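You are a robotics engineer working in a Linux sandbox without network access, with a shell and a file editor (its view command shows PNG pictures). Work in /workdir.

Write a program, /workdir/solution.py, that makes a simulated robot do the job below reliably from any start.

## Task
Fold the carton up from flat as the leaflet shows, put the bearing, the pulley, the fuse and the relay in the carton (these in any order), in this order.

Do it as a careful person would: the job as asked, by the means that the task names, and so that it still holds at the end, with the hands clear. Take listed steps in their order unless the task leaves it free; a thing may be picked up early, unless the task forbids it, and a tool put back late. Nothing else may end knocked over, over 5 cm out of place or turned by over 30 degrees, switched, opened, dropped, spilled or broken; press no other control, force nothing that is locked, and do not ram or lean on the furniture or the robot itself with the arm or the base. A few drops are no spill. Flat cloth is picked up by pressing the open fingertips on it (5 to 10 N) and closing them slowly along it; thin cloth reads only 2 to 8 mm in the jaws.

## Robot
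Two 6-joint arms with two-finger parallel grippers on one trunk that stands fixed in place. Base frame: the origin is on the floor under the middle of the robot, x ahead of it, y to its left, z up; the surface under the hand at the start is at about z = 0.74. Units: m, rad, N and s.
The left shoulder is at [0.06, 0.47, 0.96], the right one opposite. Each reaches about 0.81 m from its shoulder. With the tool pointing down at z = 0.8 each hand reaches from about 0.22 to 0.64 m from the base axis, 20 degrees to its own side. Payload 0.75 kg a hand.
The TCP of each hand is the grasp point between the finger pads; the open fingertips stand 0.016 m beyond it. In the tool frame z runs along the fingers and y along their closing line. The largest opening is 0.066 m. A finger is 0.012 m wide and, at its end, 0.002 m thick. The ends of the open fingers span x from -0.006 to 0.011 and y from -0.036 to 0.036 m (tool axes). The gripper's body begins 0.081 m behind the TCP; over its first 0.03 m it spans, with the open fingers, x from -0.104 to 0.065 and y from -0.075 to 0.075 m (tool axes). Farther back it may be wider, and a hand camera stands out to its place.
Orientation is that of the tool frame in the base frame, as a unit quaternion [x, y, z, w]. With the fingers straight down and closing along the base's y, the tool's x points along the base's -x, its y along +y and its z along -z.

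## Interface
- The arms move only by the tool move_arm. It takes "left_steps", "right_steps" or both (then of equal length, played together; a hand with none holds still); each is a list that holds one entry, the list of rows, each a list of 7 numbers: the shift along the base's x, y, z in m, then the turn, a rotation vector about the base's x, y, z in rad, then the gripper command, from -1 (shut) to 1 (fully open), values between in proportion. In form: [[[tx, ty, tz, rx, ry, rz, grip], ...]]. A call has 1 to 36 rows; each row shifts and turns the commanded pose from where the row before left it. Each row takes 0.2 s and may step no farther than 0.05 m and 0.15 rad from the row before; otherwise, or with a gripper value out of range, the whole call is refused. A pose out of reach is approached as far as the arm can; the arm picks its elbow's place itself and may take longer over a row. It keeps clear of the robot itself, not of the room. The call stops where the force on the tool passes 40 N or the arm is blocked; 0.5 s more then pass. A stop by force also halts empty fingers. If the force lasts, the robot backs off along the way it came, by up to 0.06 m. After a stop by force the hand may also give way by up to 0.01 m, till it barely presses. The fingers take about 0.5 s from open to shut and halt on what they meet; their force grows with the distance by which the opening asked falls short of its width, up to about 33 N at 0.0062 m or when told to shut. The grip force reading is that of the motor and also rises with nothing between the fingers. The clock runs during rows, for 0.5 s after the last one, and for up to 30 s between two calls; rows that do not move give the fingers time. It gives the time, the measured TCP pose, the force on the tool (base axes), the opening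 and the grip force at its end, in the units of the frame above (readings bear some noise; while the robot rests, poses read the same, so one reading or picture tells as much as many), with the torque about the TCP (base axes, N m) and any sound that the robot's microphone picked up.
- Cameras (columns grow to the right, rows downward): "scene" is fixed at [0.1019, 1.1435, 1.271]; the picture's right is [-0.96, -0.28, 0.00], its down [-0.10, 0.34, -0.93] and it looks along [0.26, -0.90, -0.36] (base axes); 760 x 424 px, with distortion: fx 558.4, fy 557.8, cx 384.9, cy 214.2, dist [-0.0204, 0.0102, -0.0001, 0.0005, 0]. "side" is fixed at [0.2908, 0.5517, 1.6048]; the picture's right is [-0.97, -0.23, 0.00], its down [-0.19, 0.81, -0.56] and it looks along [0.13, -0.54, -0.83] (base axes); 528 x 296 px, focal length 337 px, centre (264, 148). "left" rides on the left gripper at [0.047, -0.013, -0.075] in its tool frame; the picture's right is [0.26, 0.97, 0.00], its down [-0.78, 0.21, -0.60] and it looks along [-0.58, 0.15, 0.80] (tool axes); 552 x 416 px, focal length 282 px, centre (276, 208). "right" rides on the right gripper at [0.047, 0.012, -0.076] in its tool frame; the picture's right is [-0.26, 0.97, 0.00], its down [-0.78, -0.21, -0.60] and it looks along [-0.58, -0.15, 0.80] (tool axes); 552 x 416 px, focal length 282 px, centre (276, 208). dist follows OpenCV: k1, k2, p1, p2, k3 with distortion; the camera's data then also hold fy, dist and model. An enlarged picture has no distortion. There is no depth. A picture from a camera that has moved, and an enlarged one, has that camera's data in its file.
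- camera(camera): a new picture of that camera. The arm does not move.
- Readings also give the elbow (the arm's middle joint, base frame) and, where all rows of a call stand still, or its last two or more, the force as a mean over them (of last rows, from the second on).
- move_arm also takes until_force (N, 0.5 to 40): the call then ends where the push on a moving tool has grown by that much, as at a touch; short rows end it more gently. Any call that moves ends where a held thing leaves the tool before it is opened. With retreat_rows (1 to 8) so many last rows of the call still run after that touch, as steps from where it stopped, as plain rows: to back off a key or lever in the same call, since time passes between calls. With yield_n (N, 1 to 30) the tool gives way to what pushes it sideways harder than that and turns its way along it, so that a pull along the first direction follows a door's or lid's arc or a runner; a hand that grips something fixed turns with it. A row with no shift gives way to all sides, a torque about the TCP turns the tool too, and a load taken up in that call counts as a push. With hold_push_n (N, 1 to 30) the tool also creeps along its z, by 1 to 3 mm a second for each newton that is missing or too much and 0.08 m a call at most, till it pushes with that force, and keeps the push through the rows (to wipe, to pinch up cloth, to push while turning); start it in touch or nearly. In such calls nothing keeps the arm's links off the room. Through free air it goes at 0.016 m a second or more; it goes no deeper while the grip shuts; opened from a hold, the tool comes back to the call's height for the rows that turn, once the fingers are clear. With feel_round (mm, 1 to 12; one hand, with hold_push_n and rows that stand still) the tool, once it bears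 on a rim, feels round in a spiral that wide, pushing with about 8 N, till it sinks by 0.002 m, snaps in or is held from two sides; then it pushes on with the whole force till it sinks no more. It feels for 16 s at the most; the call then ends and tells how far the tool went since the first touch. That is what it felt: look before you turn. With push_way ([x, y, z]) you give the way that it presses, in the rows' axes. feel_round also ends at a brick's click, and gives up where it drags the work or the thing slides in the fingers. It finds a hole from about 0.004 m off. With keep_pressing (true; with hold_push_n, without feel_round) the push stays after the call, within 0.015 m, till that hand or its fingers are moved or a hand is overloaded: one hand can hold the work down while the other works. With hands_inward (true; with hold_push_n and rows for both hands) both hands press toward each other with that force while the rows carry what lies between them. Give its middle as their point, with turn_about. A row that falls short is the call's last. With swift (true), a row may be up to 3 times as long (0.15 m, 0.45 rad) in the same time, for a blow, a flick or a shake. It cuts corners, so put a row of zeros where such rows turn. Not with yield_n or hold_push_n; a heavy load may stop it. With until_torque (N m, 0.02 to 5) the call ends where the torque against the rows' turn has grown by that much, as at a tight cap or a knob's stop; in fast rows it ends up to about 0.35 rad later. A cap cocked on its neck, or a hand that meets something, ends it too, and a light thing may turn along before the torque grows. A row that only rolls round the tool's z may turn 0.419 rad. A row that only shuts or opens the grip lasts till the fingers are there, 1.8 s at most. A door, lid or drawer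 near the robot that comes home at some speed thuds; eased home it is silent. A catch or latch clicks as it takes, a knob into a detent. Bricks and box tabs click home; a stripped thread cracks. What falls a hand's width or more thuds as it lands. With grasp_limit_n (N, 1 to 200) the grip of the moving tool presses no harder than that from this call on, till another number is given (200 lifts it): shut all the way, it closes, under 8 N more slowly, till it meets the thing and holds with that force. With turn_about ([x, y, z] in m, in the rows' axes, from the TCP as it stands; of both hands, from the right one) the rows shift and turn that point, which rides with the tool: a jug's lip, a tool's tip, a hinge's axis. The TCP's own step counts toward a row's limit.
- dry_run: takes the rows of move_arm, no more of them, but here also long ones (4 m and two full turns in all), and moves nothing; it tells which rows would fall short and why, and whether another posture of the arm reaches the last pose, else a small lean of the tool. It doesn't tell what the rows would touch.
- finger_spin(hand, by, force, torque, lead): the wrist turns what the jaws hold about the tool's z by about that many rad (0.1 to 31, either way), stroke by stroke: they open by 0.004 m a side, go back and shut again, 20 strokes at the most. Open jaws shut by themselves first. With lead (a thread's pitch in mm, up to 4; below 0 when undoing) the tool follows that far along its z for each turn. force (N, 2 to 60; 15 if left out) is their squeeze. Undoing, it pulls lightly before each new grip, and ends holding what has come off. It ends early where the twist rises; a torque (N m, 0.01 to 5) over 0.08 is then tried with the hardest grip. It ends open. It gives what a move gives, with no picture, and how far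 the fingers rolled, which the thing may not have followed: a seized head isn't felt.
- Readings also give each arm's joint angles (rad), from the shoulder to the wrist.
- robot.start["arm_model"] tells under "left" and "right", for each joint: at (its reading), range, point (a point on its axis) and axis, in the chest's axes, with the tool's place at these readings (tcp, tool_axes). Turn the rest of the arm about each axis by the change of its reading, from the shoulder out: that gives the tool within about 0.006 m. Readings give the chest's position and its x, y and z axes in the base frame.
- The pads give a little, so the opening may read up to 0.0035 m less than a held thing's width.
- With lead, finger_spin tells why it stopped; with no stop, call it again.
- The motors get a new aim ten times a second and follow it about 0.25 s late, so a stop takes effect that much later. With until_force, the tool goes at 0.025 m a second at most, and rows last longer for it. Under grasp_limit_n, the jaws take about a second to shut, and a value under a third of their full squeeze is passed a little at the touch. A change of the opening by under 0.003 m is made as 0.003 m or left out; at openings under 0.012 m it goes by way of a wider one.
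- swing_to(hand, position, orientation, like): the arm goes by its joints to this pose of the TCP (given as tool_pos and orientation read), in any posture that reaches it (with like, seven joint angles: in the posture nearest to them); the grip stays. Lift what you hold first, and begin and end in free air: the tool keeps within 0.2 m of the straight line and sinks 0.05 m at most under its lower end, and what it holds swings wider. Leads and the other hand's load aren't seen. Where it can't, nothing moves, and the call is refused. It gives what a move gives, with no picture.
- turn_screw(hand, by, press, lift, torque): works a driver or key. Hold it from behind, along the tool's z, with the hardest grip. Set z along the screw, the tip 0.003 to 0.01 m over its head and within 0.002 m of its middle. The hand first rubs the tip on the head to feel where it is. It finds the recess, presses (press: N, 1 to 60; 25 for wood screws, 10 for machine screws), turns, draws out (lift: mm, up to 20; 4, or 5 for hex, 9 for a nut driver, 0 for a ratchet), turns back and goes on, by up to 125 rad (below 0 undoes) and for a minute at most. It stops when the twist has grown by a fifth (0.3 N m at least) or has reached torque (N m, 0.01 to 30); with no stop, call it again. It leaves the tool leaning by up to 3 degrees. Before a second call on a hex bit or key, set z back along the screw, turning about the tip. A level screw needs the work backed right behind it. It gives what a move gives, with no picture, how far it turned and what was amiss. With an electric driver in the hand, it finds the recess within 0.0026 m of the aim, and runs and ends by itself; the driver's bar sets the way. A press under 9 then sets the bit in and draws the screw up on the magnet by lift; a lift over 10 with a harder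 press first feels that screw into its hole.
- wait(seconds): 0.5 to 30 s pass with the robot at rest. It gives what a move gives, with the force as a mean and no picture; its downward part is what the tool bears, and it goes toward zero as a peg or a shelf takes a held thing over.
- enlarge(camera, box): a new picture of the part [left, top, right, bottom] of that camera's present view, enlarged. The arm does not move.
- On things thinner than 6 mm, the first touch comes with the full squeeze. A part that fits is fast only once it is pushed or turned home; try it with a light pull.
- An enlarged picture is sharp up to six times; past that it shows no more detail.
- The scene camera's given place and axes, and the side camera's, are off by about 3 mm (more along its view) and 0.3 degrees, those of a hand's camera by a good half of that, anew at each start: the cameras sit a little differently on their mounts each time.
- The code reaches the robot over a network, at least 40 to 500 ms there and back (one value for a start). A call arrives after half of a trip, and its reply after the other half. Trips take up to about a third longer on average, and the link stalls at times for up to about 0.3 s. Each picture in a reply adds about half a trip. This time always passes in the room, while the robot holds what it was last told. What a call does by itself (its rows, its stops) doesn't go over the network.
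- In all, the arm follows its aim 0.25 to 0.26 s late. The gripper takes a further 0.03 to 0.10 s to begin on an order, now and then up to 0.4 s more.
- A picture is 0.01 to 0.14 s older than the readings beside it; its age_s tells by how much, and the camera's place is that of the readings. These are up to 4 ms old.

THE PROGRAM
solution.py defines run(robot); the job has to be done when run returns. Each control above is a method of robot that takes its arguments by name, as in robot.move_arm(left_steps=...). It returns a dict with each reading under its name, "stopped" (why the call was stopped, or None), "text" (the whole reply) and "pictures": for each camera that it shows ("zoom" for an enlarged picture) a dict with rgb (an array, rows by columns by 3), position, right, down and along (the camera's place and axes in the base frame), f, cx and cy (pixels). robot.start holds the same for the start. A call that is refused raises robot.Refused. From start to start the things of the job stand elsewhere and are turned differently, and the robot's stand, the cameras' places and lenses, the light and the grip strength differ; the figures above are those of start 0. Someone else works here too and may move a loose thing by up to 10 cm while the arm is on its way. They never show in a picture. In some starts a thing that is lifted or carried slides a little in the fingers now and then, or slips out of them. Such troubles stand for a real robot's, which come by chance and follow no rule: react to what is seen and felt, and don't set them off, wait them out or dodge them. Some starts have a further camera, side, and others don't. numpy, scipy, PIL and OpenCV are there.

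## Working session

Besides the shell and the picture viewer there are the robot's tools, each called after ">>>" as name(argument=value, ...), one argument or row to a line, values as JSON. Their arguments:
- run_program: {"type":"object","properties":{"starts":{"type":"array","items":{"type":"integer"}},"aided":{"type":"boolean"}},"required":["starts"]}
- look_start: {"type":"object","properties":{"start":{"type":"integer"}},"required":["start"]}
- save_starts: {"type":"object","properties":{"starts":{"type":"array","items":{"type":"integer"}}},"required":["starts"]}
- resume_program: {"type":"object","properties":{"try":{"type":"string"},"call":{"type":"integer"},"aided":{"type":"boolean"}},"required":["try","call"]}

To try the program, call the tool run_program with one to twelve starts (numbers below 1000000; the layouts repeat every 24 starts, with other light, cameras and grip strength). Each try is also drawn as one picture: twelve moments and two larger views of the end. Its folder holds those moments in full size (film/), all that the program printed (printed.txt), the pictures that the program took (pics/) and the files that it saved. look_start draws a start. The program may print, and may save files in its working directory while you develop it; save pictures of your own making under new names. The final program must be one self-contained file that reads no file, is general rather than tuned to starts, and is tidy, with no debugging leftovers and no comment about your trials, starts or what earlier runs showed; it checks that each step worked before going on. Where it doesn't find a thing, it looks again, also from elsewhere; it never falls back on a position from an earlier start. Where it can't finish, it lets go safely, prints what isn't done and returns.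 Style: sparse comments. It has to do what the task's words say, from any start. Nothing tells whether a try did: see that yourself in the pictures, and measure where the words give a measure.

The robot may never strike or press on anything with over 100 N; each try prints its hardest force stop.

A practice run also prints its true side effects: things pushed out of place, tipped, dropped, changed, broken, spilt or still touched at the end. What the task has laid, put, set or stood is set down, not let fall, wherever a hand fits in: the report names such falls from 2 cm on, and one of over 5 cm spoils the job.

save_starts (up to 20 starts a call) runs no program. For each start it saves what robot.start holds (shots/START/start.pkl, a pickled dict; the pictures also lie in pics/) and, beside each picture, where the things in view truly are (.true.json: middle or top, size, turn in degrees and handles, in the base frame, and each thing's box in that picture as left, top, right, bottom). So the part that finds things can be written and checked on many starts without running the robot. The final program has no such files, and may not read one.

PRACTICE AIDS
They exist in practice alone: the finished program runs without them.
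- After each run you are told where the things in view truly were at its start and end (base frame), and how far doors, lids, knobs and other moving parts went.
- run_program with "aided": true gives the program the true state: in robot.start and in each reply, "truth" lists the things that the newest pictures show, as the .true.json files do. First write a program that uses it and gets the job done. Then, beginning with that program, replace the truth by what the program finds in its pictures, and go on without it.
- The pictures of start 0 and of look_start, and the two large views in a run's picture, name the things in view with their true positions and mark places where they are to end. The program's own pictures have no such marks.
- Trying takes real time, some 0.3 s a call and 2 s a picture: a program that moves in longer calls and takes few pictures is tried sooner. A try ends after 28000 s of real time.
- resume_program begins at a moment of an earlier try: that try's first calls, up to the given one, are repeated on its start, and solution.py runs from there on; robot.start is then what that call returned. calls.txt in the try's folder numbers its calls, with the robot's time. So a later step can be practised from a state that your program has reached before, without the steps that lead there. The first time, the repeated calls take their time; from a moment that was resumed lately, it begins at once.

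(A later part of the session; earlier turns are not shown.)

View /workdir/runs/067_start126/film.png

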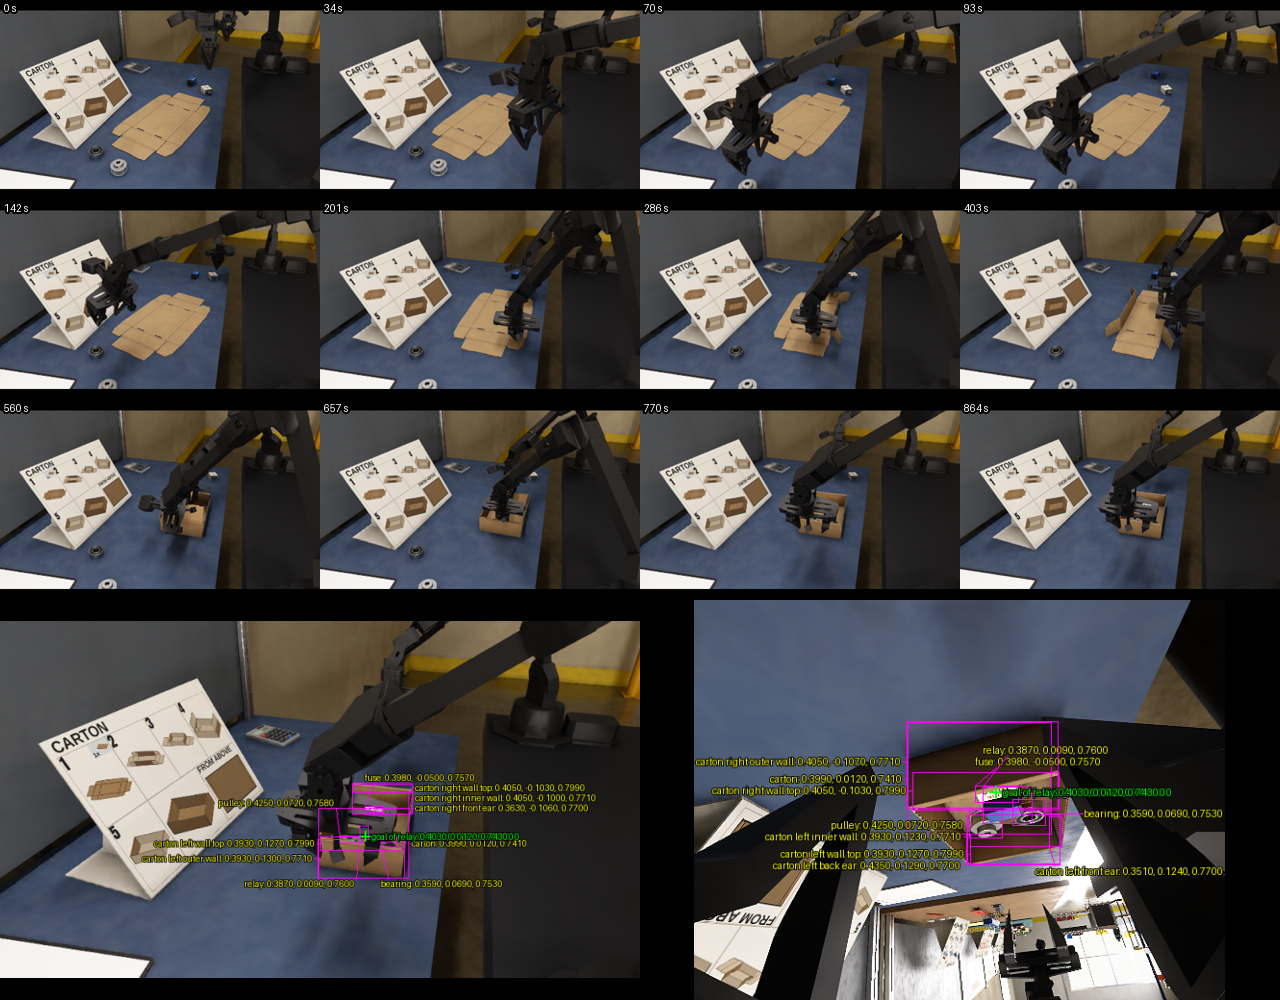

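```bash
cd /workdir; cat src/[a-z]_*.py > solution.py; python3 -m py_compile solution.py; python3 -m pyflakes solution.py 2>&1 | head; awk 'length>120' solution.py | wc -l; grep -n "truth\|open(\|pickle" solution.py; wc -l solution.py; mkdir -p old/v68; cp src/*.py solution.py old/v68/
```

```text
python3.13: No module named pyflakes
0
1364 solution.py
```

>>> run_program(
  starts=[156,157,158,159,160,161,162,163,164,165,166,167],
  aided=false,
)

```text
start 156: the program ran to its end; ended at 981 s after 468 calls; force stops 1, the hardest at 40 N; side effects: none; picture: runs/068_start156/film.png
truly, at the start (base frame, m): carton middle [0.468, 0.051, 0.741], turned 79.0 degrees; bearing middle [0.398, 0.307, 0.75], turned 19.0 degrees; carton inside top [0.464, 0.051, 0.743], turned 79.0 degrees; pulley middle [0.521, 0.33, 0.755], turned 36.0 degrees; fuse middle [0.457, -0.393, 0.754], turned 30.0 degrees; relay middle [0.584, -0.355, 0.756], turned -92.0 degrees; carton right back ear middle [0.393, 0.217, 0.741], turned to 0.0 degrees (shut 90.0, open 0.0); carton back wall middle [0.364, 0.07, 0.741], turned to 0.0 degrees (shut 90.0, open 0.0); carton left back ear middle [0.338, -0.077, 0.741], turned to 0.0 degrees (shut 90.0, open 0.0); carton right outer wall middle [0.496, 0.196, 0.741], turned to 0.0 degrees (shut 90.0, open 0.0); carton right wall top middle [0.502, 0.227, 0.741], turned to 0.0 degrees (shut 90.0, open 0.0); carton right inner wall middle [0.508, 0.259, 0.741], turned to 0.0 degrees (shut 90.0, open 0.0); carton left inner wall middle [0.429, -0.157, 0.741], turned to 0.0 degrees (shut 90.0, open 0.0); carton left wall top middle [0.434, -0.126, 0.741], turned to 0.0 degrees (shut 90.0, open 0.0); carton left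 outer wall middle [0.44, -0.094, 0.741], turned to 0.0 degrees (shut 90.0, open 0.0); carton right front ear middle [0.598, 0.178, 0.741], turned to 0.0 degrees (shut 90.0, open 0.0)
truly, at the end (base frame, m): carton middle [0.399, -0.001, 0.741], turned 90.0 degrees; bearing middle [0.362, 0.055, 0.753], turned 29.0 degrees; carton inside top [0.395, -0.001, 0.743], turned 90.0 degrees; pulley middle [0.43, 0.055, 0.758], turned 43.0 degrees; fuse middle [0.393, -0.061, 0.757], turned 0.0 degrees; relay middle [0.39, -0.005, 0.759], turned 180.0 degrees; carton left wall top middle [0.4, -0.116, 0.799], turned to 92.4 degrees (shut 90.0, open 0.0); carton right wall top middle [0.398, 0.114, 0.799], turned to 92.9 degrees (shut 90.0, open 0.0); carton left outer wall middle [0.4, -0.12, 0.771], turned to 89.5 degrees (shut 90.0, open 0.0); carton right outer wall middle [0.398, 0.118, 0.771], turned to 89.5 degrees (shut 90.0, open 0.0); carton left inner wall middle [0.4, -0.112, 0.771], turned to 86.9 degrees (shut 90.0, open 0.0); carton left back ear middle [0.358, -0.116, 0.77], turned to 89.6 degrees (shut 90.0, open 0.0); carton right inner wall middle [0.398, 0.11, 0.771], turned to 86.4 degrees (shut 90.0, open 0.0); carton left front ear middle [0.442, -0.116, 0.77], turned to 89.6 degrees (shut 90.0, open 0.0); carton right front ear middle [0.44, 0.114, 0.77], turned to 89.6 degrees (shut 90.0, open 0.0); carton right back ear middle [0.356, 0.114, 0.77], turned to 89.6 degrees (shut 90.0, open 0.0)
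truly, parts that move: carton right back ear turns from 90 (shut) to 0 (open) degrees: 0 at the start, -76.1 to 90 on the way, 89.6 at the end; carton back wall turns from 90 (shut) to 0 (open) degrees: 0 at the start, 0 to 160.6 on the way, 89.4 at the end; carton left back ear turns from 90 (shut) to 0 (open) degrees: 0 at the start, -76.1 to 90 on the way, 89.6 at the end; carton right outer wall turns from 90 (shut) to 0 (open) degrees: 0 at the start, -0.2 to 90.5 on the way, 89.5 at the end; carton right wall top turns from 90 (shut) to 0 (open) degrees: 0 at the start, 0 to 98.8 on the way, 92.9 at the end; carton right inner wall turns from 90 (shut) to 0 (open) degrees: 0 at the start, -0.2 to 112.5 on the way, 86.4 at the end; carton left inner wall turns from 90 (shut) to 0 (open) degrees: 0 at the start, 0 to 109.6 on the way, 86.9 at the end; carton left wall top turns from 90 (shut) to 0 (open) degrees: 0 at the start, -0.2 to 99.8 on the way, 92.4 at the end
Trying to raise the back wall: stopped in row 2 (right hand): the force on the tool passed its limit at 40 N (the readings are from after the stop).
The carton is folded and holds all four parts.

start 157: the program ran to its end; ended at 852 s after 425 calls; force stops 0; side effects: none; picture: runs/068_start157/film.png
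truly, at the start (base frame, m): carton middle [0.489, 0.0, 0.741], turned -98.0 degrees; bearing middle [0.47, 0.335, 0.75], turned -13.0 degrees; carton inside top [0.493, -0.001, 0.743], turned -98.0 degrees; pulley middle [0.365, 0.371, 0.755], turned -135.0 degrees; fuse middle [0.446, -0.34, 0.754], turned 72.0 degrees; relay middle [0.439, -0.469, 0.756], turned -129.0 degrees; carton right front ear middle [0.366, -0.134, 0.741], turned to 0.0 degrees (shut 90.0, open 0.0); carton left front ear middle [0.405, 0.162, 0.741], turned to 0.0 degrees (shut 90.0, open 0.0); carton front wall middle [0.384, 0.014, 0.741], turned to 0.0 degrees (shut 90.0, open 0.0); carton right outer wall middle [0.469, -0.146, 0.741], turned to 0.0 degrees (shut 90.0, open 0.0); carton right wall top middle [0.465, -0.178, 0.741], turned to 0.0 degrees (shut 90.0, open 0.0); carton right inner wall middle [0.461, -0.21, 0.741], turned to 0.0 degrees (shut 90.0, open 0.0); carton left outer wall middle [0.509, 0.146, 0.741], turned to 0.0 degrees (shut 90.0, open 0.0); carton left wall top middle [0.513, 0.178, 0.741], turned to 0.0 degrees (shut 90.0, open 0.0); carton left inner wall middle [0.517, 0.21, 0.741], turned to 0.0 degrees (shut 90.0, open 0.0); carton right back ear middle [0.572, -0.162, 0.741], turned to 0.0 degrees (shut 90.0, open 0.0)
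truly, at the end (base frame, m): carton middle [0.391, -0.008, 0.741], turned -89.0 degrees; bearing middle [0.351, 0.048, 0.753], turned -4.0 degrees; carton inside top [0.395, -0.007, 0.743], turned -89.0 degrees; pulley middle [0.417, 0.05, 0.758], turned -115.0 degrees; fuse middle [0.384, -0.068, 0.757], turned 1.0 degrees; relay middle [0.376, -0.01, 0.759], turned -179.0 degrees; carton right wall top middle [0.393, -0.123, 0.799], turned to 92.3 degrees (shut 90.0, open 0.0); carton left wall top middle [0.388, 0.108, 0.799], turned to 92.4 degrees (shut 90.0, open 0.0); carton right outer wall middle [0.393, -0.126, 0.771], turned to 89.5 degrees (shut 90.0, open 0.0); carton left outer wall middle [0.388, 0.111, 0.771], turned to 89.5 degrees (shut 90.0, open 0.0); carton right inner wall middle [0.393, -0.119, 0.771], turned to 87.0 degrees (shut 90.0, open 0.0); carton right front ear middle [0.351, -0.124, 0.77], turned to 89.6 degrees (shut 90.0, open 0.0); carton left inner wall middle [0.388, 0.104, 0.771], turned to 86.9 degrees (shut 90.0, open 0.0); carton right back ear middle [0.436, -0.122, 0.77], turned to 89.6 degrees (shut 90.0, open 0.0); carton left back ear middle [0.43, 0.108, 0.77], turned to 89.6 degrees (shut 90.0, open 0.0); carton left front ear middle [0.346, 0.106, 0.77], turned to 89.6 degrees (shut 90.0, open 0.0)
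truly, parts that move: carton right front ear turns from 90 (shut) to 0 (open) degrees: 0 at the start, -75.7 to 90 on the way, 89.6 at the end; carton left front ear turns from 90 (shut) to 0 (open) degrees: 0 at the start, -75.7 to 90 on the way, 89.6 at the end; carton front wall turns from 90 (shut) to 0 (open) degrees: 0 at the start, 0 to 160.5 on the way, 89.4 at the end; carton right outer wall turns from 90 (shut) to 0 (open) degrees: 0 at the start, -2.7 to 90.4 on the way, 89.5 at the end; carton right wall top turns from 90 (shut) to 0 (open) degrees: 0 at the start, 0 to 98.9 on the way, 92.3 at the end; carton right inner wall turns from 90 (shut) to 0 (open) degrees: 0 at the start, 0 to 111 on the way, 87 at the end; carton left outer wall turns from 90 (shut) to 0 (open) degrees: 0 at the start, -0.2 to 90.5 on the way, 89.5 at the end; carton left wall top turns from 90 (shut) to 0 (open) degrees: 0 at the start, 0 to 98.3 on the way, 92.4 at the end
The carton is folded and holds all four parts.

start 158: the program ran to its end; ended at 711 s after 421 calls; force stops 0; side effects: none; picture: runs/068_start158/film.png
truly, at the start (base frame, m): carton middle [0.358, 0.002, 0.741], turned -83.0 degrees; bearing middle [0.275, 0.403, 0.75], turned -161.0 degrees; carton inside top [0.362, 0.002, 0.743], turned -83.0 degrees; pulley middle [0.426, 0.307, 0.755], turned 19.0 degrees; fuse middle [0.378, -0.387, 0.754], turned 106.0 degrees; relay middle [0.332, -0.285, 0.756], turned -116.0 degrees; carton left wall top middle [0.338, 0.181, 0.741], turned to 0.0 degrees (shut 90.0, open 0.0); carton left outer wall middle [0.341, 0.148, 0.741], turned to 0.0 degrees (shut 90.0, open 0.0); carton left inner wall middle [0.334,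 0.212, 0.741], turned to 0.0 degrees (shut 90.0, open 0.0); carton left back ear middle [0.445, 0.162, 0.741], turned to 0.0 degrees (shut 90.0, open 0.0); carton right outer wall middle [0.375, -0.145, 0.741], turned to 0.0 degrees (shut 90.0, open 0.0); carton right front ear middle [0.272, -0.159, 0.741], turned to 0.0 degrees (shut 90.0, open 0.0); carton right wall top middle [0.379, -0.177, 0.741], turned to 0.0 degrees (shut 90.0, open 0.0); carton left front ear middle [0.238, 0.139, 0.741], turned to 0.0 degrees (shut 90.0, open 0.0); carton right inner wall middle [0.382, -0.209, 0.741], turned to 0.0 degrees (shut 90.0, open 0.0); carton back wall middle [0.463, 0.014, 0.741], turned to 0.0 degrees (shut 90.0, open 0.0)
truly, at the end (base frame, m): carton middle [0.397, 0.008, 0.741], turned -88.0 degrees; bearing middle [0.359, 0.063, 0.753], turned -141.0 degrees; carton inside top [0.401, 0.008, 0.743], turned -88.0 degrees; pulley middle [0.425, 0.065, 0.758], turned 26.0 degrees; fuse middle [0.394, -0.053, 0.757], turned -177.0 degrees; relay middle [0.387, 0.003, 0.759], turned -176.0 degrees; carton right wall top middle [0.401, -0.107, 0.799], turned to 92.5 degrees (shut 90.0, open 0.0); carton left wall top middle [0.392, 0.123, 0.799], turned to 91.5 degrees (shut 90.0, open 0.0); carton right outer wall middle [0.401, -0.111, 0.771], turned to 89.5 degrees (shut 90.0, open 0.0); carton left outer wall middle [0.392, 0.126, 0.771], turned to 89.5 degrees (shut 90.0, open 0.0); carton right inner wall middle [0.401, -0.104, 0.771], turned to 86.8 degrees (shut 90.0, open 0.0); carton left inner wall middle [0.392, 0.119, 0.771], turned to 87.8 degrees (shut 90.0, open 0.0); carton right front ear middle [0.359, -0.109, 0.77], turned to 89.6 degrees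 (shut 90.0, open 0.0); carton left back ear middle [0.434, 0.124, 0.77], turned to 89.6 degrees (shut 90.0, open 0.0); carton right back ear middle [0.443, -0.106, 0.77], turned to 89.6 degrees (shut 90.0, open 0.0); carton left front ear middle [0.35, 0.121, 0.77], turned to 89.6 degrees (shut 90.0, open 0.0)
truly, parts that move: carton left wall top turns from 90 (shut) to 0 (open) degrees: 0 at the start, -0.1 to 98 on the way, 91.5 at the end; carton left outer wall turns from 90 (shut) to 0 (open) degrees: 0 at the start, -0.1 to 90.6 on the way, 89.5 at the end; carton left inner wall turns from 90 (shut) to 0 (open) degrees: 0 at the start, -0.2 to 111.7 on the way, 87.8 at the end; carton left back ear turns from 90 (shut) to 0 (open) degrees: 0 at the start, -67.8 to 92.3 on the way, 89.6 at the end; carton right outer wall turns from 90 (shut) to 0 (open) degrees: 0 at the start, -2.5 to 90.5 on the way, 89.5 at the end; carton right front ear turns from 90 (shut) to 0 (open) degrees: 0 at the start, -76.3 to 90 on the way, 89.6 at the end; carton right wall top turns from 90 (shut) to 0 (open) degrees: 0 at the start, 0 to 99.7 on the way, 92.5 at the end; carton left front ear turns from 90 (shut) to 0 (open) degrees: 0 at the start, -76.3 to 92 on the way, 89.6 at the end
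The carton is folded and holds all four parts.

start 159: the program ran to its end; ended at 878 s after 510 calls; force stops 1, the hardest at 40 N; side effects: none; picture: runs/068_start159/film.png
truly, at the start (base frame, m): carton middle [0.499, 0.077, 0.741], turned 75.0 degrees; bearing middle [0.62, 0.459, 0.75], turned -21.0 degrees; carton inside top [0.495, 0.078, 0.743], turned 75.0 degrees; pulley middle [0.442, 0.319, 0.755], turned -48.0 degrees; fuse middle [0.479, -0.253, 0.754], turned 83.0 degrees; relay middle [0.698, -0.187, 0.756], turned -131.0 degrees; carton right back ear middle [0.436, 0.248, 0.741], turned to 0.0 degrees (shut 90.0, open 0.0); carton back wall middle [0.397, 0.103, 0.741], turned to 0.0 degrees (shut 90.0, open 0.0); carton left back ear middle [0.36, -0.041, 0.741], turned to 0.0 degrees (shut 90.0, open 0.0); carton left inner wall middle [0.445, -0.128, 0.741], turned to 0.0 degrees (shut 90.0, open 0.0); carton left wall top middle [0.453, -0.097, 0.741], turned to 0.0 degrees (shut 90.0, open 0.0); carton left outer wall middle [0.461, -0.066, 0.741], turned to 0.0 degrees (shut 90.0, open 0.0); carton right outer wall middle [0.536, 0.219, 0.741], turned to 0.0 degrees (shut 90.0, open 0.0); carton right wall top middle [0.545, 0.251, 0.741], turned to 0.0 degrees (shut 90.0, open 0.0); carton right inner wall middle [0.553, 0.281, 0.741], turned to 0.0 degrees (shut 90.0, open 0.0); carton left front ear middle [0.562, -0.095, 0.741], turned to 0.0 degrees (shut 90.0, open 0.0)
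truly, at the end (base frame, m): carton middle [0.425, -0.003, 0.741], turned 92.0 degrees; bearing middle [0.386, 0.051, 0.753], turned -15.0 degrees; carton inside top [0.421, -0.003, 0.743], turned 92.0 degrees; pulley middle [0.453, 0.054, 0.758], turned -39.0 degrees; fuse middle [0.419, -0.059, 0.757], turned 2.0 degrees; relay middle [0.41, -0.004, 0.759], turned -177.0 degrees; carton left wall top middle [0.429, -0.118, 0.799], turned to 92.6 degrees (shut 90.0, open 0.0); carton right wall top middle [0.421, 0.112, 0.799], turned to 92.4 degrees (shut 90.0, open 0.0); carton left outer wall middle [0.43, -0.121, 0.771], turned to 89.5 degrees (shut 90.0, open 0.0); carton right outer wall middle [0.421, 0.116, 0.771], turned to 89.5 degrees (shut 90.0, open 0.0); carton left inner wall middle [0.429, -0.114, 0.771], turned to 86.7 degrees (shut 90.0, open 0.0); carton right inner wall middle [0.421, 0.108, 0.771], turned to 86.9 degrees (shut 90.0, open 0.0); carton left back ear middle [0.387, -0.119, 0.77], turned to 89.6 degrees (shut 90.0, open 0.0); carton right back ear middle [0.379, 0.111, 0.77], turned to 89.6 degrees (shut 90.0, open 0.0); carton right front ear middle [0.463, 0.114, 0.77], turned to 89.6 degrees (shut 90.0, open 0.0); carton left front ear middle [0.472, -0.116, 0.77], turned to 89.6 degrees (shut 90.0, open 0.0)
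truly, parts that move: carton right back ear turns from 90 (shut) to 0 (open) degrees: 0 at the start, -76 to 90.1 on the way, 89.6 at the end; carton back wall turns from 90 (shut) to 0 (open) degrees: 0 at the start, -0.1 to 160.6 on the way, 89.3 at the end; carton left back ear turns from 90 (shut) to 0 (open) degrees: 0 at the start, -76 to 90 on the way, 89.6 at the end; carton left inner wall turns from 90 (shut) to 0 (open) degrees: 0 at the start, 0 to 110.2 on the way, 86.7 at the end; carton left wall top turns from 90 (shut) to 0 (open) degrees: 0 at the start, -0.6 to 99.4 on the way, 92.6 at the end; carton left outer wall turns from 90 (shut) to 0 (open) degrees: 0 at the start, -3 to 90.4 on the way, 89.5 at the end; carton right outer wall turns from 90 (shut) to 0 (open) degrees: 0 at the start, -0.2 to 90.5 on the way, 89.5 at the end; carton right wall top turns from 90 (shut) to 0 (open) degrees: 0 at the start, 0 to 98.9 on the way, 92.4 at the end
Trying to raise the back wall: stopped in row 2 (right hand): the force on the tool passed its limit at 40 N (the readings are from after the stop).
Trying to raise the back wall: the wall sprang too far back.
The carton is folded and holds all four parts.

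start 160: the program ran to its end; ended at 764 s after 465 calls; force stops 1, the hardest at 40 N; side effects: none; picture: runs/068_start160/film.png
truly, at the start (base frame, m): carton middle [0.431, 0.1, 0.741], turned -120.0 degrees; bearing middle [0.498, 0.453, 0.75], turned -118.0 degrees; carton inside top [0.434, 0.098, 0.743], turned -120.0 degrees; pulley middle [0.584, 0.335, 0.755], turned -166.0 degrees; fuse middle [0.329, -0.322, 0.754], turned 123.0 degrees; relay middle [0.521, -0.262, 0.756], turned -21.0 degrees; carton left front ear middle [0.415, 0.282, 0.741], turned to 0.0 degrees (shut 90.0, open 0.0); carton left inner wall middle [0.537, 0.284, 0.741], turned to 0.0 degrees (shut 90.0, open 0.0); carton left wall top middle [0.521, 0.256, 0.741], turned to 0.0 degrees (shut 90.0, open 0.0); carton left outer wall middle [0.504, 0.228, 0.741], turned to 0.0 degrees (shut 90.0, open 0.0); carton right inner wall middle [0.325, -0.083, 0.741], turned to 0.0 degrees (shut 90.0, open 0.0); carton right wall top middle [0.341, -0.055, 0.741], turned to 0.0 degrees (shut 90.0, open 0.0); carton right front ear middle [0.266, 0.023, 0.741], turned to 0.0 degrees (shut 90.0, open 0.0); carton right outer wall middle [0.357, -0.027, 0.741], turned to 0.0 degrees (shut 90.0, open 0.0); carton left back ear middle [0.596, 0.178, 0.741], turned to 0.0 degrees (shut 90.0, open 0.0); carton front wall middle [0.339, 0.153, 0.741], turned to 0.0 degrees (shut 90.0, open 0.0)
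truly, at the end (base frame, m): carton middle [0.4, 0.008, 0.741], turned -89.0 degrees; bearing middle [0.372, 0.064, 0.753], turned -110.0 degrees; carton inside top [0.404, 0.008, 0.743], turned -89.0 degrees; pulley middle [0.436, 0.065, 0.758], turned -158.0 degrees; fuse middle [0.396, -0.049, 0.757], turned -179.0 degrees; relay middle [0.404, 0.005, 0.759], turned 1.0 degrees; carton right wall top middle [0.401, -0.107, 0.799], turned to 92.4 degrees (shut 90.0, open 0.0); carton left wall top middle [0.399, 0.123, 0.799], turned to 92.1 degrees (shut 90.0, open 0.0); carton right outer wall middle [0.401, -0.111, 0.771], turned to 89.5 degrees (shut 90.0, open 0.0); carton left outer wall middle [0.399, 0.126, 0.771], turned to 89.5 degrees (shut 90.0, open 0.0); carton right inner wall middle [0.401, -0.104, 0.771], turned to 86.8 degrees (shut 90.0, open 0.0); carton right front ear middle [0.359, -0.108, 0.77], turned to 89.6 degrees (shut 90.0, open 0.0); carton left inner wall middle [0.399, 0.119, 0.771], turned to 87.1 degrees (shut 90.0, open 0.0); carton right back ear middle [0.443, -0.107, 0.77], turned to 89.6 degrees (shut 90.0, open 0.0); carton left front ear middle [0.356, 0.122, 0.77], turned to 89.6 degrees (shut 90.0, open 0.0); carton left back ear middle [0.441, 0.123, 0.77], turned to 89.6 degrees (shut 90.0, open 0.0)
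truly, parts that move: carton left front ear turns from 90 (shut) to 0 (open) degrees: 0 at the start, -73.9 to 94.2 on the way, 89.6 at the end; carton left inner wall turns from 90 (shut) to 0 (open) degrees: 0 at the start, 0 to 112 on the way, 87.1 at the end; carton left wall top turns from 90 (shut) to 0 (open) degrees: 0 at the start, 0 to 99.1 on the way, 92.1 at the end; carton left outer wall turns from 90 (shut) to 0 (open) degrees: 0 at the start, -0.2 to 90.9 on the way, 89.5 at the end; carton right inner wall turns from 90 (shut) to 0 (open) degrees: 0 at the start, -0.1 to 110.1 on the way, 86.8 at the end; carton right wall top turns from 90 (shut) to 0 (open) degrees: 0 at the start, 0 to 99.2 on the way, 92.4 at the end; carton right front ear turns from 90 (shut) to 0 (open) degrees: 0 at the start, -73.9 to 90 on the way, 89.6 at the end; carton right outer wall turns from 90 (shut) to 0 (open) degrees: 0 at the start, -2.1 to 90.5 on the way, 89.5 at the end
Trying to raise the back wall: stopped in row 2 (right hand): the force on the tool passed its limit at 40 N (the readings are from after the stop).
The carton is folded and holds all four parts.

start 161: the program ran to its end; ended at 915 s after 486 calls; force stops 1, the hardest at 40 N; side effects: none; picture: runs/068_start161/film.png
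truly, at the start (base frame, m): carton middle [0.406, 0.07, 0.741], turned 112.0 degrees; bearing middle [0.605, 0.306, 0.75], turned 21.0 degrees; carton inside top [0.402, 0.069, 0.743], turned 112.0 degrees; pulley middle [0.417, 0.356, 0.755], turned -20.0 degrees; fuse middle [0.333, -0.316, 0.754], turned -131.0 degrees; relay middle [0.449, -0.28, 0.756], turned -161.0 degrees; carton right front ear middle [0.446, 0.248, 0.741], turned to 0.0 degrees (shut 90.0, open 0.0); carton right wall top middle [0.338, 0.237, 0.741], turned to 0.0 degrees (shut 90.0, open 0.0); carton right outer wall middle [0.35, 0.207, 0.741], turned to 0.0 degrees (shut 90.0, open 0.0); carton right inner wall middle [0.326, 0.266, 0.741], turned to 0.0 degrees (shut 90.0, open 0.0); carton front wall middle [0.504, 0.11, 0.741], turned to 0.0 degrees (shut 90.0, open 0.0); carton right back ear middle [0.253, 0.17, 0.741], turned to 0.0 degrees (shut 90.0, open 0.0); carton left back ear middle [0.365, -0.108, 0.741], turned to 0.0 degrees (shut 90.0, open 0.0); carton back wall middle [0.308, 0.031, 0.741], turned to 0.0 degrees (shut 90.0, open 0.0); carton left outer wall middle [0.461, -0.067, 0.741], turned to 0.0 degrees (shut 90.0, open 0.0); carton left wall top middle [0.473, -0.097, 0.741], turned to 0.0 degrees (shut 90.0, open 0.0)
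truly, at the end (base frame, m): carton middle [0.403, 0.005, 0.741], turned 92.0 degrees; bearing middle [0.365, 0.063, 0.753], turned 30.0 degrees; carton inside top [0.399, 0.005, 0.743], turned 92.0 degrees; pulley middle [0.435, 0.066, 0.758], turned -11.0 degrees; fuse middle [0.401, -0.055, 0.757], turned -177.0 degrees; relay middle [0.392, 0.005, 0.759], turned -176.0 degrees; carton right wall top middle [0.399, 0.121, 0.799], turned to 92.6 degrees (shut 90.0, open 0.0); carton left wall top middle [0.408, -0.11, 0.799], turned to 92.7 degrees (shut 90.0, open 0.0); carton right outer wall middle [0.399, 0.124, 0.771], turned to 89.5 degrees (shut 90.0, open 0.0); carton left outer wall middle [0.408, -0.113, 0.771], turned to 89.5 degrees (shut 90.0, open 0.0); carton right inner wall middle [0.399, 0.117, 0.771], turned to 86.7 degrees (shut 90.0, open 0.0); carton left inner wall middle [0.408, -0.106, 0.771], turned to 86.6 degrees (shut 90.0, open 0.0); carton right front ear middle [0.441, 0.122, 0.77], turned to 89.6 degrees (shut 90.0, open 0.0); carton left back ear middle [0.366, -0.111, 0.77], turned to 89.6 degrees (shut 90.0, open 0.0); carton right back ear middle [0.357, 0.119, 0.77], turned to 89.6 degrees (shut 90.0, open 0.0); carton left front ear middle [0.45, -0.108, 0.77], turned to 89.6 degrees (shut 90.0, open 0.0)
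truly, parts that move: carton right front ear turns from 90 (shut) to 0 (open) degrees: 0 at the start, -63.1 to 90 on the way, 89.6 at the end; carton right wall top turns from 90 (shut) to 0 (open) degrees: 0 at the start, -0.1 to 99.4 on the way, 92.6 at the end; carton right outer wall turns from 90 (shut) to 0 (open) degrees: 0 at the start, -0.2 to 90.5 on the way, 89.5 at the end; carton right inner wall turns from 90 (shut) to 0 (open) degrees: 0 at the start, -0.4 to 109.4 on the way, 86.7 at the end; carton front wall turns from 90 (shut) to 0 (open) degrees: 0 at the start, 0 to 158.1 on the way, 89.3 at the end; carton right back ear turns from 90 (shut) to 0 (open) degrees: 0 at the start, -75.9 to 90 on the way, 89.6 at the end; carton left back ear turns from 90 (shut) to 0 (open) degrees: 0 at the start, -75.9 to 90 on the way, 89.6 at the end; carton back wall turns from 90 (shut) to 0 (open) degrees: 0 at the start, 0 to 160.5 on the way, 89.3 at the end
Trying to raise the back wall: stopped in row 2 (right hand): the force on the tool passed its limit at 40 N (the readings are from after the stop).
The carton is folded and holds all four parts.

start 162: the program ran to its end; ended at 816 s after 517 calls; force stops 2, the hardest at 40 N; side effects: none; picture: runs/068_start162/film.png
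truly, at the start (base frame, m): carton middle [0.452, 0.069, 0.741], turned -90.0 degrees; bearing middle [0.371, 0.34, 0.75], turned -65.0 degrees; carton inside top [0.456, 0.069, 0.743], turned -90.0 degrees; pulley middle [0.547, 0.337, 0.755], turned 0.0 degrees; fuse middle [0.352, -0.235, 0.754], turned -25.0 degrees; relay middle [0.453, -0.266, 0.756], turned 180.0 degrees; carton right inner wall middle [0.452, -0.143, 0.741], turned to 0.0 degrees (shut 90.0, open 0.0); carton right wall top middle [0.452, -0.111, 0.741], turned to 0.0 degrees (shut 90.0, open 0.0); carton right front ear middle [0.348, -0.08, 0.741], turned to 0.0 degrees (shut 90.0, open 0.0); carton right outer wall middle [0.452, -0.079, 0.741], turned to 0.0 degrees (shut 90.0, open 0.0); carton left front ear middle [0.349, 0.219, 0.741], turned to 0.0 degrees (shut 90.0, open 0.0); carton left inner wall middle [0.453, 0.28, 0.741], turned to 0.0 degrees (shut 90.0, open 0.0); carton left wall top middle [0.453, 0.249, 0.741], turned to 0.0 degrees (shut 90.0, open 0.0); carton left outer wall middle [0.453, 0.216, 0.741], turned to 0.0 degrees (shut 90.0, open 0.0); carton right back ear middle [0.556, -0.081, 0.741], turned to 0.0 degrees (shut 90.0, open 0.0); carton left back ear middle [0.557, 0.218, 0.741], turned to 0.0 degrees (shut 90.0, open 0.0)
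truly, at the end (base frame, m): carton middle [0.408, 0.007, 0.741], turned -89.0 degrees; bearing middle [0.373, 0.061, 0.753], turned -54.0 degrees; carton inside top [0.412, 0.007, 0.743], turned -89.0 degrees; pulley middle [0.438, 0.062, 0.758], turned 7.0 degrees; fuse middle [0.401, -0.056, 0.757], turned 1.0 degrees; relay middle [0.396, 0.001, 0.759], turned 180.0 degrees; carton right wall top middle [0.41, -0.109, 0.799], turned to 91.6 degrees (shut 90.0, open 0.0); carton left wall top middle [0.406, 0.122, 0.799], turned to 92.7 degrees (shut 90.0, open 0.0); carton right outer wall middle [0.41, -0.112, 0.771], turned to 89.5 degrees (shut 90.0, open 0.0); carton left outer wall middle [0.406, 0.125, 0.771], turned to 89.5 degrees (shut 90.0, open 0.0); carton right inner wall middle [0.41, -0.105, 0.771], turned to 87.7 degrees (shut 90.0, open 0.0); carton right front ear middle [0.367, -0.109, 0.77], turned to 89.6 degrees (shut 90.0, open 0.0); carton left inner wall middle [0.406, 0.118, 0.771], turned to 86.6 degrees (shut 90.0, open 0.0); carton left front ear middle [0.364, 0.121, 0.77], turned to 89.6 degrees (shut 90.0, open 0.0); carton left back ear middle [0.448, 0.122, 0.77], turned to 89.6 degrees (shut 90.0, open 0.0); carton right back ear middle [0.452, -0.108, 0.77], turned to 89.6 degrees (shut 90.0, open 0.0)
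truly, parts that move: carton right inner wall turns from 90 (shut) to 0 (open) degrees: 0 at the start, 0 to 110.5 on the way, 87.7 at the end; carton right wall top turns from 90 (shut) to 0 (open) degrees: 0 at the start, 0 to 98.8 on the way, 91.6 at the end; carton right front ear turns from 90 (shut) to 0 (open) degrees: 0 at the start, -75.4 to 90 on the way, 89.6 at the end; carton right outer wall turns from 90 (shut) to 0 (open) degrees: 0 at the start, -2.4 to 90.5 on the way, 89.5 at the end; carton left front ear turns from 90 (shut) to 0 (open) degrees: 0 at the start, -75.4 to 107.4 on the way, 89.6 at the end; carton left inner wall turns from 90 (shut) to 0 (open) degrees: 0 at the start, 0 to 112.8 on the way, 86.6 at the end; carton left wall top turns from 90 (shut) to 0 (open) degrees: 0 at the start, 0 to 99 on the way, 92.7 at the end; carton left outer wall turns from 90 (shut) to 0 (open) degrees: 0 at the start, -0.1 to 91.9 on the way, 89.5 at the end
Trying to move the bearing aside: the jaws missed the bearing.
Trying to raise the back wall: stopped in row 3 (left hand): the force on the tool passed its limit at 40 N (the readings are from after the stop).
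Trying to raise the back wall: stopped in row 2 (right hand): the force on the tool passed its limit at 40 N (the readings are from after the stop).
The carton is folded and holds all four parts.

start 163: the program ran to its end; ended at 732 s after 451 calls; force stops 1, the hardest at 40 N; side effects: none; picture: runs/068_start163/film.png
truly, at the start (base frame, m): carton middle [0.363, -0.002, 0.741], turned -58.0 degrees; bearing middle [0.414, 0.478, 0.75], turned -147.0 degrees; carton inside top [0.366, 0.0, 0.743], turned -58.0 degrees; pulley middle [0.295, 0.298, 0.755], turned -58.0 degrees; fuse middle [0.586, -0.299, 0.754], turned -26.0 degrees; relay middle [0.422, -0.449, 0.756], turned -137.0 degrees; carton right front ear middle [0.354, -0.184, 0.741], turned to 0.0 degrees (shut 90.0, open 0.0); carton right outer wall middle [0.441, -0.127, 0.741], turned to 0.0 degrees (shut 90.0, open 0.0); carton right wall top middle [0.458, -0.155, 0.741], turned to 0.0 degrees (shut 90.0, open 0.0); carton right inner wall middle [0.475, -0.182, 0.741], turned to 0.0 degrees (shut 90.0, open 0.0); carton left wall top middle [0.268, 0.15, 0.741], turned to 0.0 degrees (shut 90.0, open 0.0); carton left outer wall middle [0.285, 0.123, 0.741], turned to 0.0 degrees (shut 90.0, open 0.0); carton left back ear middle [0.372, 0.18, 0.741], turned to 0.0 degrees (shut 90.0, open 0.0); carton left inner wall middle [0.251, 0.178, 0.741], turned to 0.0 degrees (shut 90.0, open 0.0); carton front wall middle [0.273, -0.058, 0.741], turned to 0.0 degrees (shut 90.0, open 0.0); carton right back ear middle [0.53, -0.074, 0.741], turned to 0.0 degrees (shut 90.0, open 0.0)
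truly, at the end (base frame, m): carton middle [0.408, -0.001, 0.741], turned -86.0 degrees; bearing middle [0.365, 0.052, 0.753], turned -143.0 degrees; carton inside top [0.412, -0.001, 0.743], turned -86.0 degrees; pulley middle [0.431, 0.057, 0.758], turned -69.0 degrees; fuse middle [0.41, -0.06, 0.757], turned 4.0 degrees; relay middle [0.398, -0.004, 0.759], turned -176.0 degrees; carton left wall top middle [0.399, 0.114, 0.799], turned to 91.9 degrees (shut 90.0, open 0.0); carton right wall top middle [0.417, -0.116, 0.799], turned to 92.3 degrees (shut 90.0, open 0.0); carton left outer wall middle [0.399, 0.117, 0.771], turned to 89.5 degrees (shut 90.0, open 0.0); carton right outer wall middle [0.417, -0.119, 0.771], turned to 89.5 degrees (shut 90.0, open 0.0); carton left inner wall middle [0.399, 0.11, 0.771], turned to 87.4 degrees (shut 90.0, open 0.0); carton left back ear middle [0.441, 0.117, 0.77], turned to 89.6 degrees (shut 90.0, open 0.0); carton right inner wall middle [0.416, -0.112, 0.771], turned to 87.0 degrees (shut 90.0, open 0.0); carton right front ear middle [0.374, -0.119, 0.77], turned to 89.6 degrees (shut 90.0, open 0.0); carton left front ear middle [0.357, 0.111, 0.77], turned to 89.6 degrees (shut 90.0, open 0.0); carton right back ear middle [0.459, -0.113, 0.77], turned to 89.6 degrees (shut 90.0, open 0.0)
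truly, parts that move: carton right front ear turns from 90 (shut) to 0 (open) degrees: 0 at the start, -73.9 to 90 on the way, 89.6 at the end; carton right outer wall turns from 90 (shut) to 0 (open) degrees: 0 at the start, -2.9 to 90.5 on the way, 89.5 at the end; carton right wall top turns from 90 (shut) to 0 (open) degrees: 0 at the start, 0 to 99.7 on the way, 92.3 at the end; carton right inner wall turns from 90 (shut) to 0 (open) degrees: 0 at the start, -0.1 to 110.1 on the way, 87 at the end; carton left wall top turns from 90 (shut) to 0 (open) degrees: 0 at the start, 0 to 99.3 on the way, 91.9 at the end; carton left outer wall turns from 90 (shut) to 0 (open) degrees: 0 at the start, -0.1 to 90.7 on the way, 89.5 at the end; carton left back ear turns from 90 (shut) to 0 (open) degrees: 0 at the start, -68.5 to 93.4 on the way, 89.6 at the end; carton left inner wall turns from 90 (shut) to 0 (open) degrees: 0 at the start, -0.1 to 112.5 on the way, 87.4 at the end
Trying to raise the back wall: stopped in row 2 (right hand): the force on the tool passed its limit at 40 N (the readings are from after the stop).
The carton is folded and holds all four parts.

start 164: the program ran to its end; ended at 836 s after 435 calls; force stops 0; side effects: none; picture: runs/068_start164/film.png
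truly, at the start (base frame, m): carton middle [0.48, 0.051, 0.741], turned -119.0 degrees; bearing middle [0.575, 0.407, 0.75], turned -175.0 degrees; carton inside top [0.483, 0.049, 0.743], turned -119.0 degrees; pulley middle [0.386, 0.297, 0.755], turned 13.0 degrees; fuse middle [0.602, -0.366, 0.754], turned -69.0 degrees; relay middle [0.377, -0.419, 0.756], turned 149.0 degrees; carton front wall middle [0.388, 0.103, 0.741], turned to 0.0 degrees (shut 90.0, open 0.0); carton left front ear middle [0.461, 0.233, 0.741], turned to 0.0 degrees (shut 90.0, open 0.0); carton right inner wall middle [0.377, -0.134, 0.741], turned to 0.0 degrees (shut 90.0, open 0.0); carton right wall top middle [0.393, -0.106, 0.741], turned to 0.0 degrees (shut 90.0, open 0.0); carton right outer wall middle [0.409, -0.078, 0.741], turned to 0.0 degrees (shut 90.0, open 0.0); carton right front ear middle [0.316, -0.029, 0.741], turned to 0.0 degrees (shut 90.0, open 0.0); carton left outer wall middle [0.551, 0.18, 0.741], turned to 0.0 degrees (shut 90.0, open 0.0); carton right back ear middle [0.499, -0.13, 0.741], turned to 0.0 degrees (shut 90.0, open 0.0); carton left wall top middle [0.567, 0.209, 0.741], turned to 0.0 degrees (shut 90.0, open 0.0); carton left inner wall middle [0.583, 0.237, 0.741], turned to 0.0 degrees (shut 90.0, open 0.0)
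truly, at the end (base frame, m): carton middle [0.381, -0.009, 0.741], turned -83.0 degrees; bearing middle [0.337, 0.04, 0.753], turned -160.0 degrees; carton inside top [0.385, -0.009, 0.743], turned -83.0 degrees; pulley middle [0.403, 0.052, 0.758], turned 31.0 degrees; fuse middle [0.379, -0.069, 0.757], turned 7.0 degrees; relay middle [0.371, -0.01, 0.759], turned -174.0 degrees; carton right wall top middle [0.395, -0.124, 0.799], turned to 93.1 degrees (shut 90.0, open 0.0); carton left wall top middle [0.367, 0.105, 0.799], turned to 92.0 degrees (shut 90.0, open 0.0); carton right outer wall middle [0.395, -0.127, 0.771], turned to 89.5 degrees (shut 90.0, open 0.0); carton left outer wall middle [0.366, 0.108, 0.771], turned to 89.5 degrees (shut 90.0, open 0.0); carton right front ear middle [0.353, -0.129, 0.77], turned to 89.6 degrees (shut 90.0, open 0.0); carton right inner wall middle [0.394, -0.12, 0.771], turned to 86.2 degrees (shut 90.0, open 0.0); carton left back ear middle [0.409, 0.11, 0.77], turned to 89.6 degrees (shut 90.0, open 0.0); carton left inner wall middle [0.367, 0.101, 0.771], turned to 87.3 degrees (shut 90.0, open 0.0); carton right back ear middle [0.436, -0.118, 0.77], turned to 89.6 degrees (shut 90.0, open 0.0); carton left front ear middle [0.325, 0.1, 0.77], turned to 89.6 degrees (shut 90.0, open 0.0)
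truly, parts that move: carton front wall turns from 90 (shut) to 0 (open) degrees: 0 at the start, -0.1 to 160.6 on the way, 89.4 at the end; carton left front ear turns from 90 (shut) to 0 (open) degrees: 0 at the start, -75.6 to 90 on the way, 89.6 at the end; carton right inner wall turns from 90 (shut) to 0 (open) degrees: 0 at the start, 0 to 110.5 on the way, 86.2 at the end; carton right wall top turns from 90 (shut) to 0 (open) degrees: 0 at the start, -0.3 to 98.7 on the way, 93.1 at the end; carton right outer wall turns from 90 (shut) to 0 (open) degrees: 0 at the start, -2.7 to 90.4 on the way, 89.5 at the end; carton right front ear turns from 90 (shut) to 0 (open) degrees: 0 at the start, -76 to 90 on the way, 89.6 at the end; carton left outer wall turns from 90 (shut) to 0 (open) degrees: 0 at the start, -0.1 to 90.5 on the way, 89.5 at the end; carton right back ear turns from 90 (shut) to 0 (open) degrees: 0 at the start, -70.5 to 90 on the way, 89.6 at the end
The carton is folded and holds all four parts.

start 165: the program ran to its end; ended at 851 s after 452 calls; force stops 1, the hardest at 40 N; side effects: none; picture: runs/068_start165/film.png
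truly, at the start (base frame, m): carton middle [0.356, 0.002, 0.741], turned 58.0 degrees; bearing middle [0.26, 0.397, 0.75], turned 109.0 degrees; carton inside top [0.353, 0.004, 0.743], turned 58.0 degrees; pulley middle [0.345, 0.313, 0.755], turned -39.0 degrees; fuse middle [0.264, -0.28, 0.754], turned -62.0 degrees; relay middle [0.624, -0.345, 0.756], turned -46.0 degrees; carton left front ear middle [0.365, -0.18, 0.741], turned to 0.0 degrees (shut 90.0, open 0.0); carton left outer wall middle [0.278, -0.123, 0.741], turned to 0.0 degrees (shut 90.0, open 0.0); carton front wall middle [0.446, -0.054, 0.741], turned to 0.0 degrees (shut 90.0, open 0.0); carton left wall top middle [0.261, -0.15, 0.741], turned to 0.0 degrees (shut 90.0, open 0.0); carton left inner wall middle [0.244, -0.177, 0.741], turned to 0.0 degrees (shut 90.0, open 0.0); carton right back ear middle [0.348, 0.184, 0.741], turned to 0.0 degrees (shut 90.0, open 0.0); carton back wall middle [0.267, 0.058, 0.741], turned to 0.0 degrees (shut 90.0, open 0.0); carton right outer wall middle [0.435, 0.127, 0.741], turned to 0.0 degrees (shut 90.0, open 0.0); carton right wall top middle [0.452, 0.154, 0.741], turned to 0.0 degrees (shut 90.0, open 0.0); carton left back ear middle [0.188, -0.069, 0.741], turned to 0.0 degrees (shut 90.0, open 0.0)
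truly, at the end (base frame, m): carton middle [0.396, 0.006, 0.741], turned 93.0 degrees; bearing middle [0.368, 0.065, 0.753], turned 138.0 degrees; carton inside top [0.392, 0.005, 0.743], turned 93.0 degrees; pulley middle [0.43, 0.068, 0.758], turned -32.0 degrees; fuse middle [0.393, -0.053, 0.757], turned 3.0 degrees; relay middle [0.401, 0.008, 0.759], turned 2.0 degrees; carton left wall top middle [0.402, -0.109, 0.799], turned to 92.4 degrees (shut 90.0, open 0.0); carton right wall top middle [0.391, 0.121, 0.799], turned to 91.8 degrees (shut 90.0, open 0.0); carton left outer wall middle [0.402, -0.113, 0.771], turned to 89.5 degrees (shut 90.0, open 0.0); carton right outer wall middle [0.391, 0.124, 0.771], turned to 89.5 degrees (shut 90.0, open 0.0); carton left inner wall middle [0.402, -0.106, 0.771], turned to 86.9 degrees (shut 90.0, open 0.0); carton left back ear middle [0.36, -0.111, 0.77], turned to 89.6 degrees (shut 90.0, open 0.0); carton right inner wall middle [0.391, 0.117, 0.771], turned to 87.5 degrees (shut 90.0, open 0.0); carton left front ear middle [0.444, -0.107, 0.77], turned to 89.6 degrees (shut 90.0, open 0.0); carton right front ear middle [0.433, 0.123, 0.77], turned to 89.6 degrees (shut 90.0, open 0.0); carton right back ear middle [0.349, 0.119, 0.77], turned to 89.6 degrees (shut 90.0, open 0.0)
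truly, parts that move: carton left front ear turns from 90 (shut) to 0 (open) degrees: 0 at the start, -71.8 to 90 on the way, 89.6 at the end; carton left outer wall turns from 90 (shut) to 0 (open) degrees: 0 at the start, -3.3 to 90.5 on the way, 89.5 at the end; carton front wall turns from 90 (shut) to 0 (open) degrees: 0 at the start, 0 to 159.2 on the way, 89.4 at the end; carton left wall top turns from 90 (shut) to 0 (open) degrees: 0 at the start, 0 to 98.7 on the way, 92.4 at the end; carton left inner wall turns from 90 (shut) to 0 (open) degrees: 0 at the start, 0 to 110.6 on the way, 86.9 at the end; carton right back ear turns from 90 (shut) to 0 (open) degrees: 0 at the start, -75.3 to 90 on the way, 89.6 at the end; carton back wall turns from 90 (shut) to 0 (open) degrees: 0 at the start, 0 to 160.4 on the way, 89.4 at the end; carton right outer wall turns from 90 (shut) to 0 (open) degrees: 0 at the start, -0.2 to 90.5 on the way, 89.5 at the end
Trying to raise the back wall: stopped in row 2 (right hand): the force on the tool passed its limit at 40 N (the readings are from after the stop).
Trying to put the bearing in the carton: stopped in row 5 (left hand): the held thing left the tool.
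The carton is folded and holds all four parts.

start 166: the program ran to its end; ended at 736 s after 411 calls; force stops 0; side effects: none; picture: runs/068_start166/film.png
truly, at the start (base frame, m): carton middle [0.387, 0.04, 0.741], turned -87.0 degrees; bearing middle [0.319, 0.31, 0.75], turned -17.0 degrees; carton inside top [0.391, 0.041, 0.743], turned -87.0 degrees; pulley middle [0.31, 0.403, 0.755], turned -13.0 degrees; fuse middle [0.399, -0.374, 0.754], turned 105.0 degrees; relay middle [0.625, -0.202, 0.756], turned 36.0 degrees; carton right wall top middle [0.396, -0.139, 0.741], turned to 0.0 degrees (shut 90.0, open 0.0); carton right inner wall middle [0.398, -0.171, 0.741], turned to 0.0 degrees (shut 90.0, open 0.0); carton right outer wall middle [0.395, -0.107, 0.741], turned to 0.0 degrees (shut 90.0, open 0.0); carton right front ear middle [0.291, -0.114, 0.741], turned to 0.0 degrees (shut 90.0, open 0.0); carton right back ear middle [0.499, -0.103, 0.741], turned to 0.0 degrees (shut 90.0, open 0.0); carton left outer wall middle [0.379, 0.188, 0.741], turned to 0.0 degrees (shut 90.0, open 0.0); carton left wall top middle [0.378, 0.22, 0.741], turned to 0.0 degrees (shut 90.0, open 0.0); carton left inner wall middle [0.376, 0.252, 0.741], turned to 0.0 degrees (shut 90.0, open 0.0); carton left front ear middle [0.275, 0.184, 0.741], turned to 0.0 degrees (shut 90.0, open 0.0); carton front wall middle [0.281, 0.035, 0.741], turned to 0.0 degrees (shut 90.0, open 0.0)
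truly, at the end (base frame, m): carton middle [0.395, -0.002, 0.741], turned -86.0 degrees; bearing middle [0.353, 0.053, 0.753], turned -6.0 degrees; carton inside top [0.399, -0.002, 0.743], turned -86.0 degrees; pulley middle [0.423, 0.059, 0.758], turned 8.0 degrees; fuse middle [0.393, -0.062, 0.757], turned 4.0 degrees; relay middle [0.397, -0.006, 0.759], turned 4.0 degrees; carton left wall top middle [0.386, 0.113, 0.799], turned to 92.1 degrees (shut 90.0, open 0.0); carton right wall top middle [0.404, -0.117, 0.799], turned to 91.9 degrees (shut 90.0, open 0.0); carton left outer wall middle [0.386, 0.116, 0.771], turned to 89.5 degrees (shut 90.0, open 0.0); carton right outer wall middle [0.404, -0.12, 0.771], turned to 89.5 degrees (shut 90.0, open 0.0); carton left inner wall middle [0.386, 0.109, 0.771], turned to 87.2 degrees (shut 90.0, open 0.0); carton left back ear middle [0.428, 0.116, 0.77], turned to 89.6 degrees (shut 90.0, open 0.0); carton right inner wall middle [0.403, -0.113, 0.771], turned to 87.4 degrees (shut 90.0, open 0.0); carton right front ear middle [0.362, -0.12, 0.77], turned to 89.6 degrees (shut 90.0, open 0.0); carton left front ear middle [0.344, 0.109, 0.77], turned to 89.6 degrees (shut 90.0, open 0.0); carton right back ear middle [0.446, -0.114, 0.77], turned to 89.6 degrees (shut 90.0, open 0.0)
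truly, parts that move: carton right wall top turns from 90 (shut) to 0 (open) degrees: 0 at the start, 0 to 99 on the way, 91.9 at the end; carton right inner wall turns from 90 (shut) to 0 (open) degrees: 0 at the start, -0.1 to 111.7 on the way, 87.4 at the end; carton right outer wall turns from 90 (shut) to 0 (open) degrees: 0 at the start, -2.3 to 90.5 on the way, 89.5 at the end; carton right front ear turns from 90 (shut) to 0 (open) degrees: 0 at the start, -73.4 to 90 on the way, 89.6 at the end; carton right back ear turns from 90 (shut) to 0 (open) degrees: 0 at the start, -64.5 to 90 on the way, 89.6 at the end; carton left outer wall turns from 90 (shut) to 0 (open) degrees: 0 at the start, -0.1 to 90.6 on the way, 89.5 at the end; carton left wall top turns from 90 (shut) to 0 (open) degrees: 0 at the start, -0.1 to 98.7 on the way, 92.1 at the end; carton left inner wall turns from 90 (shut) to 0 (open) degrees: 0 at the start, -0.2 to 110.5 on the way, 87.2 at the end
The carton is folded and holds all four parts.

start 167: the program ran to its end; ended at 794 s after 466 calls; force stops 1, the hardest at 40 N; side effects: none; picture: runs/068_start167/film.png
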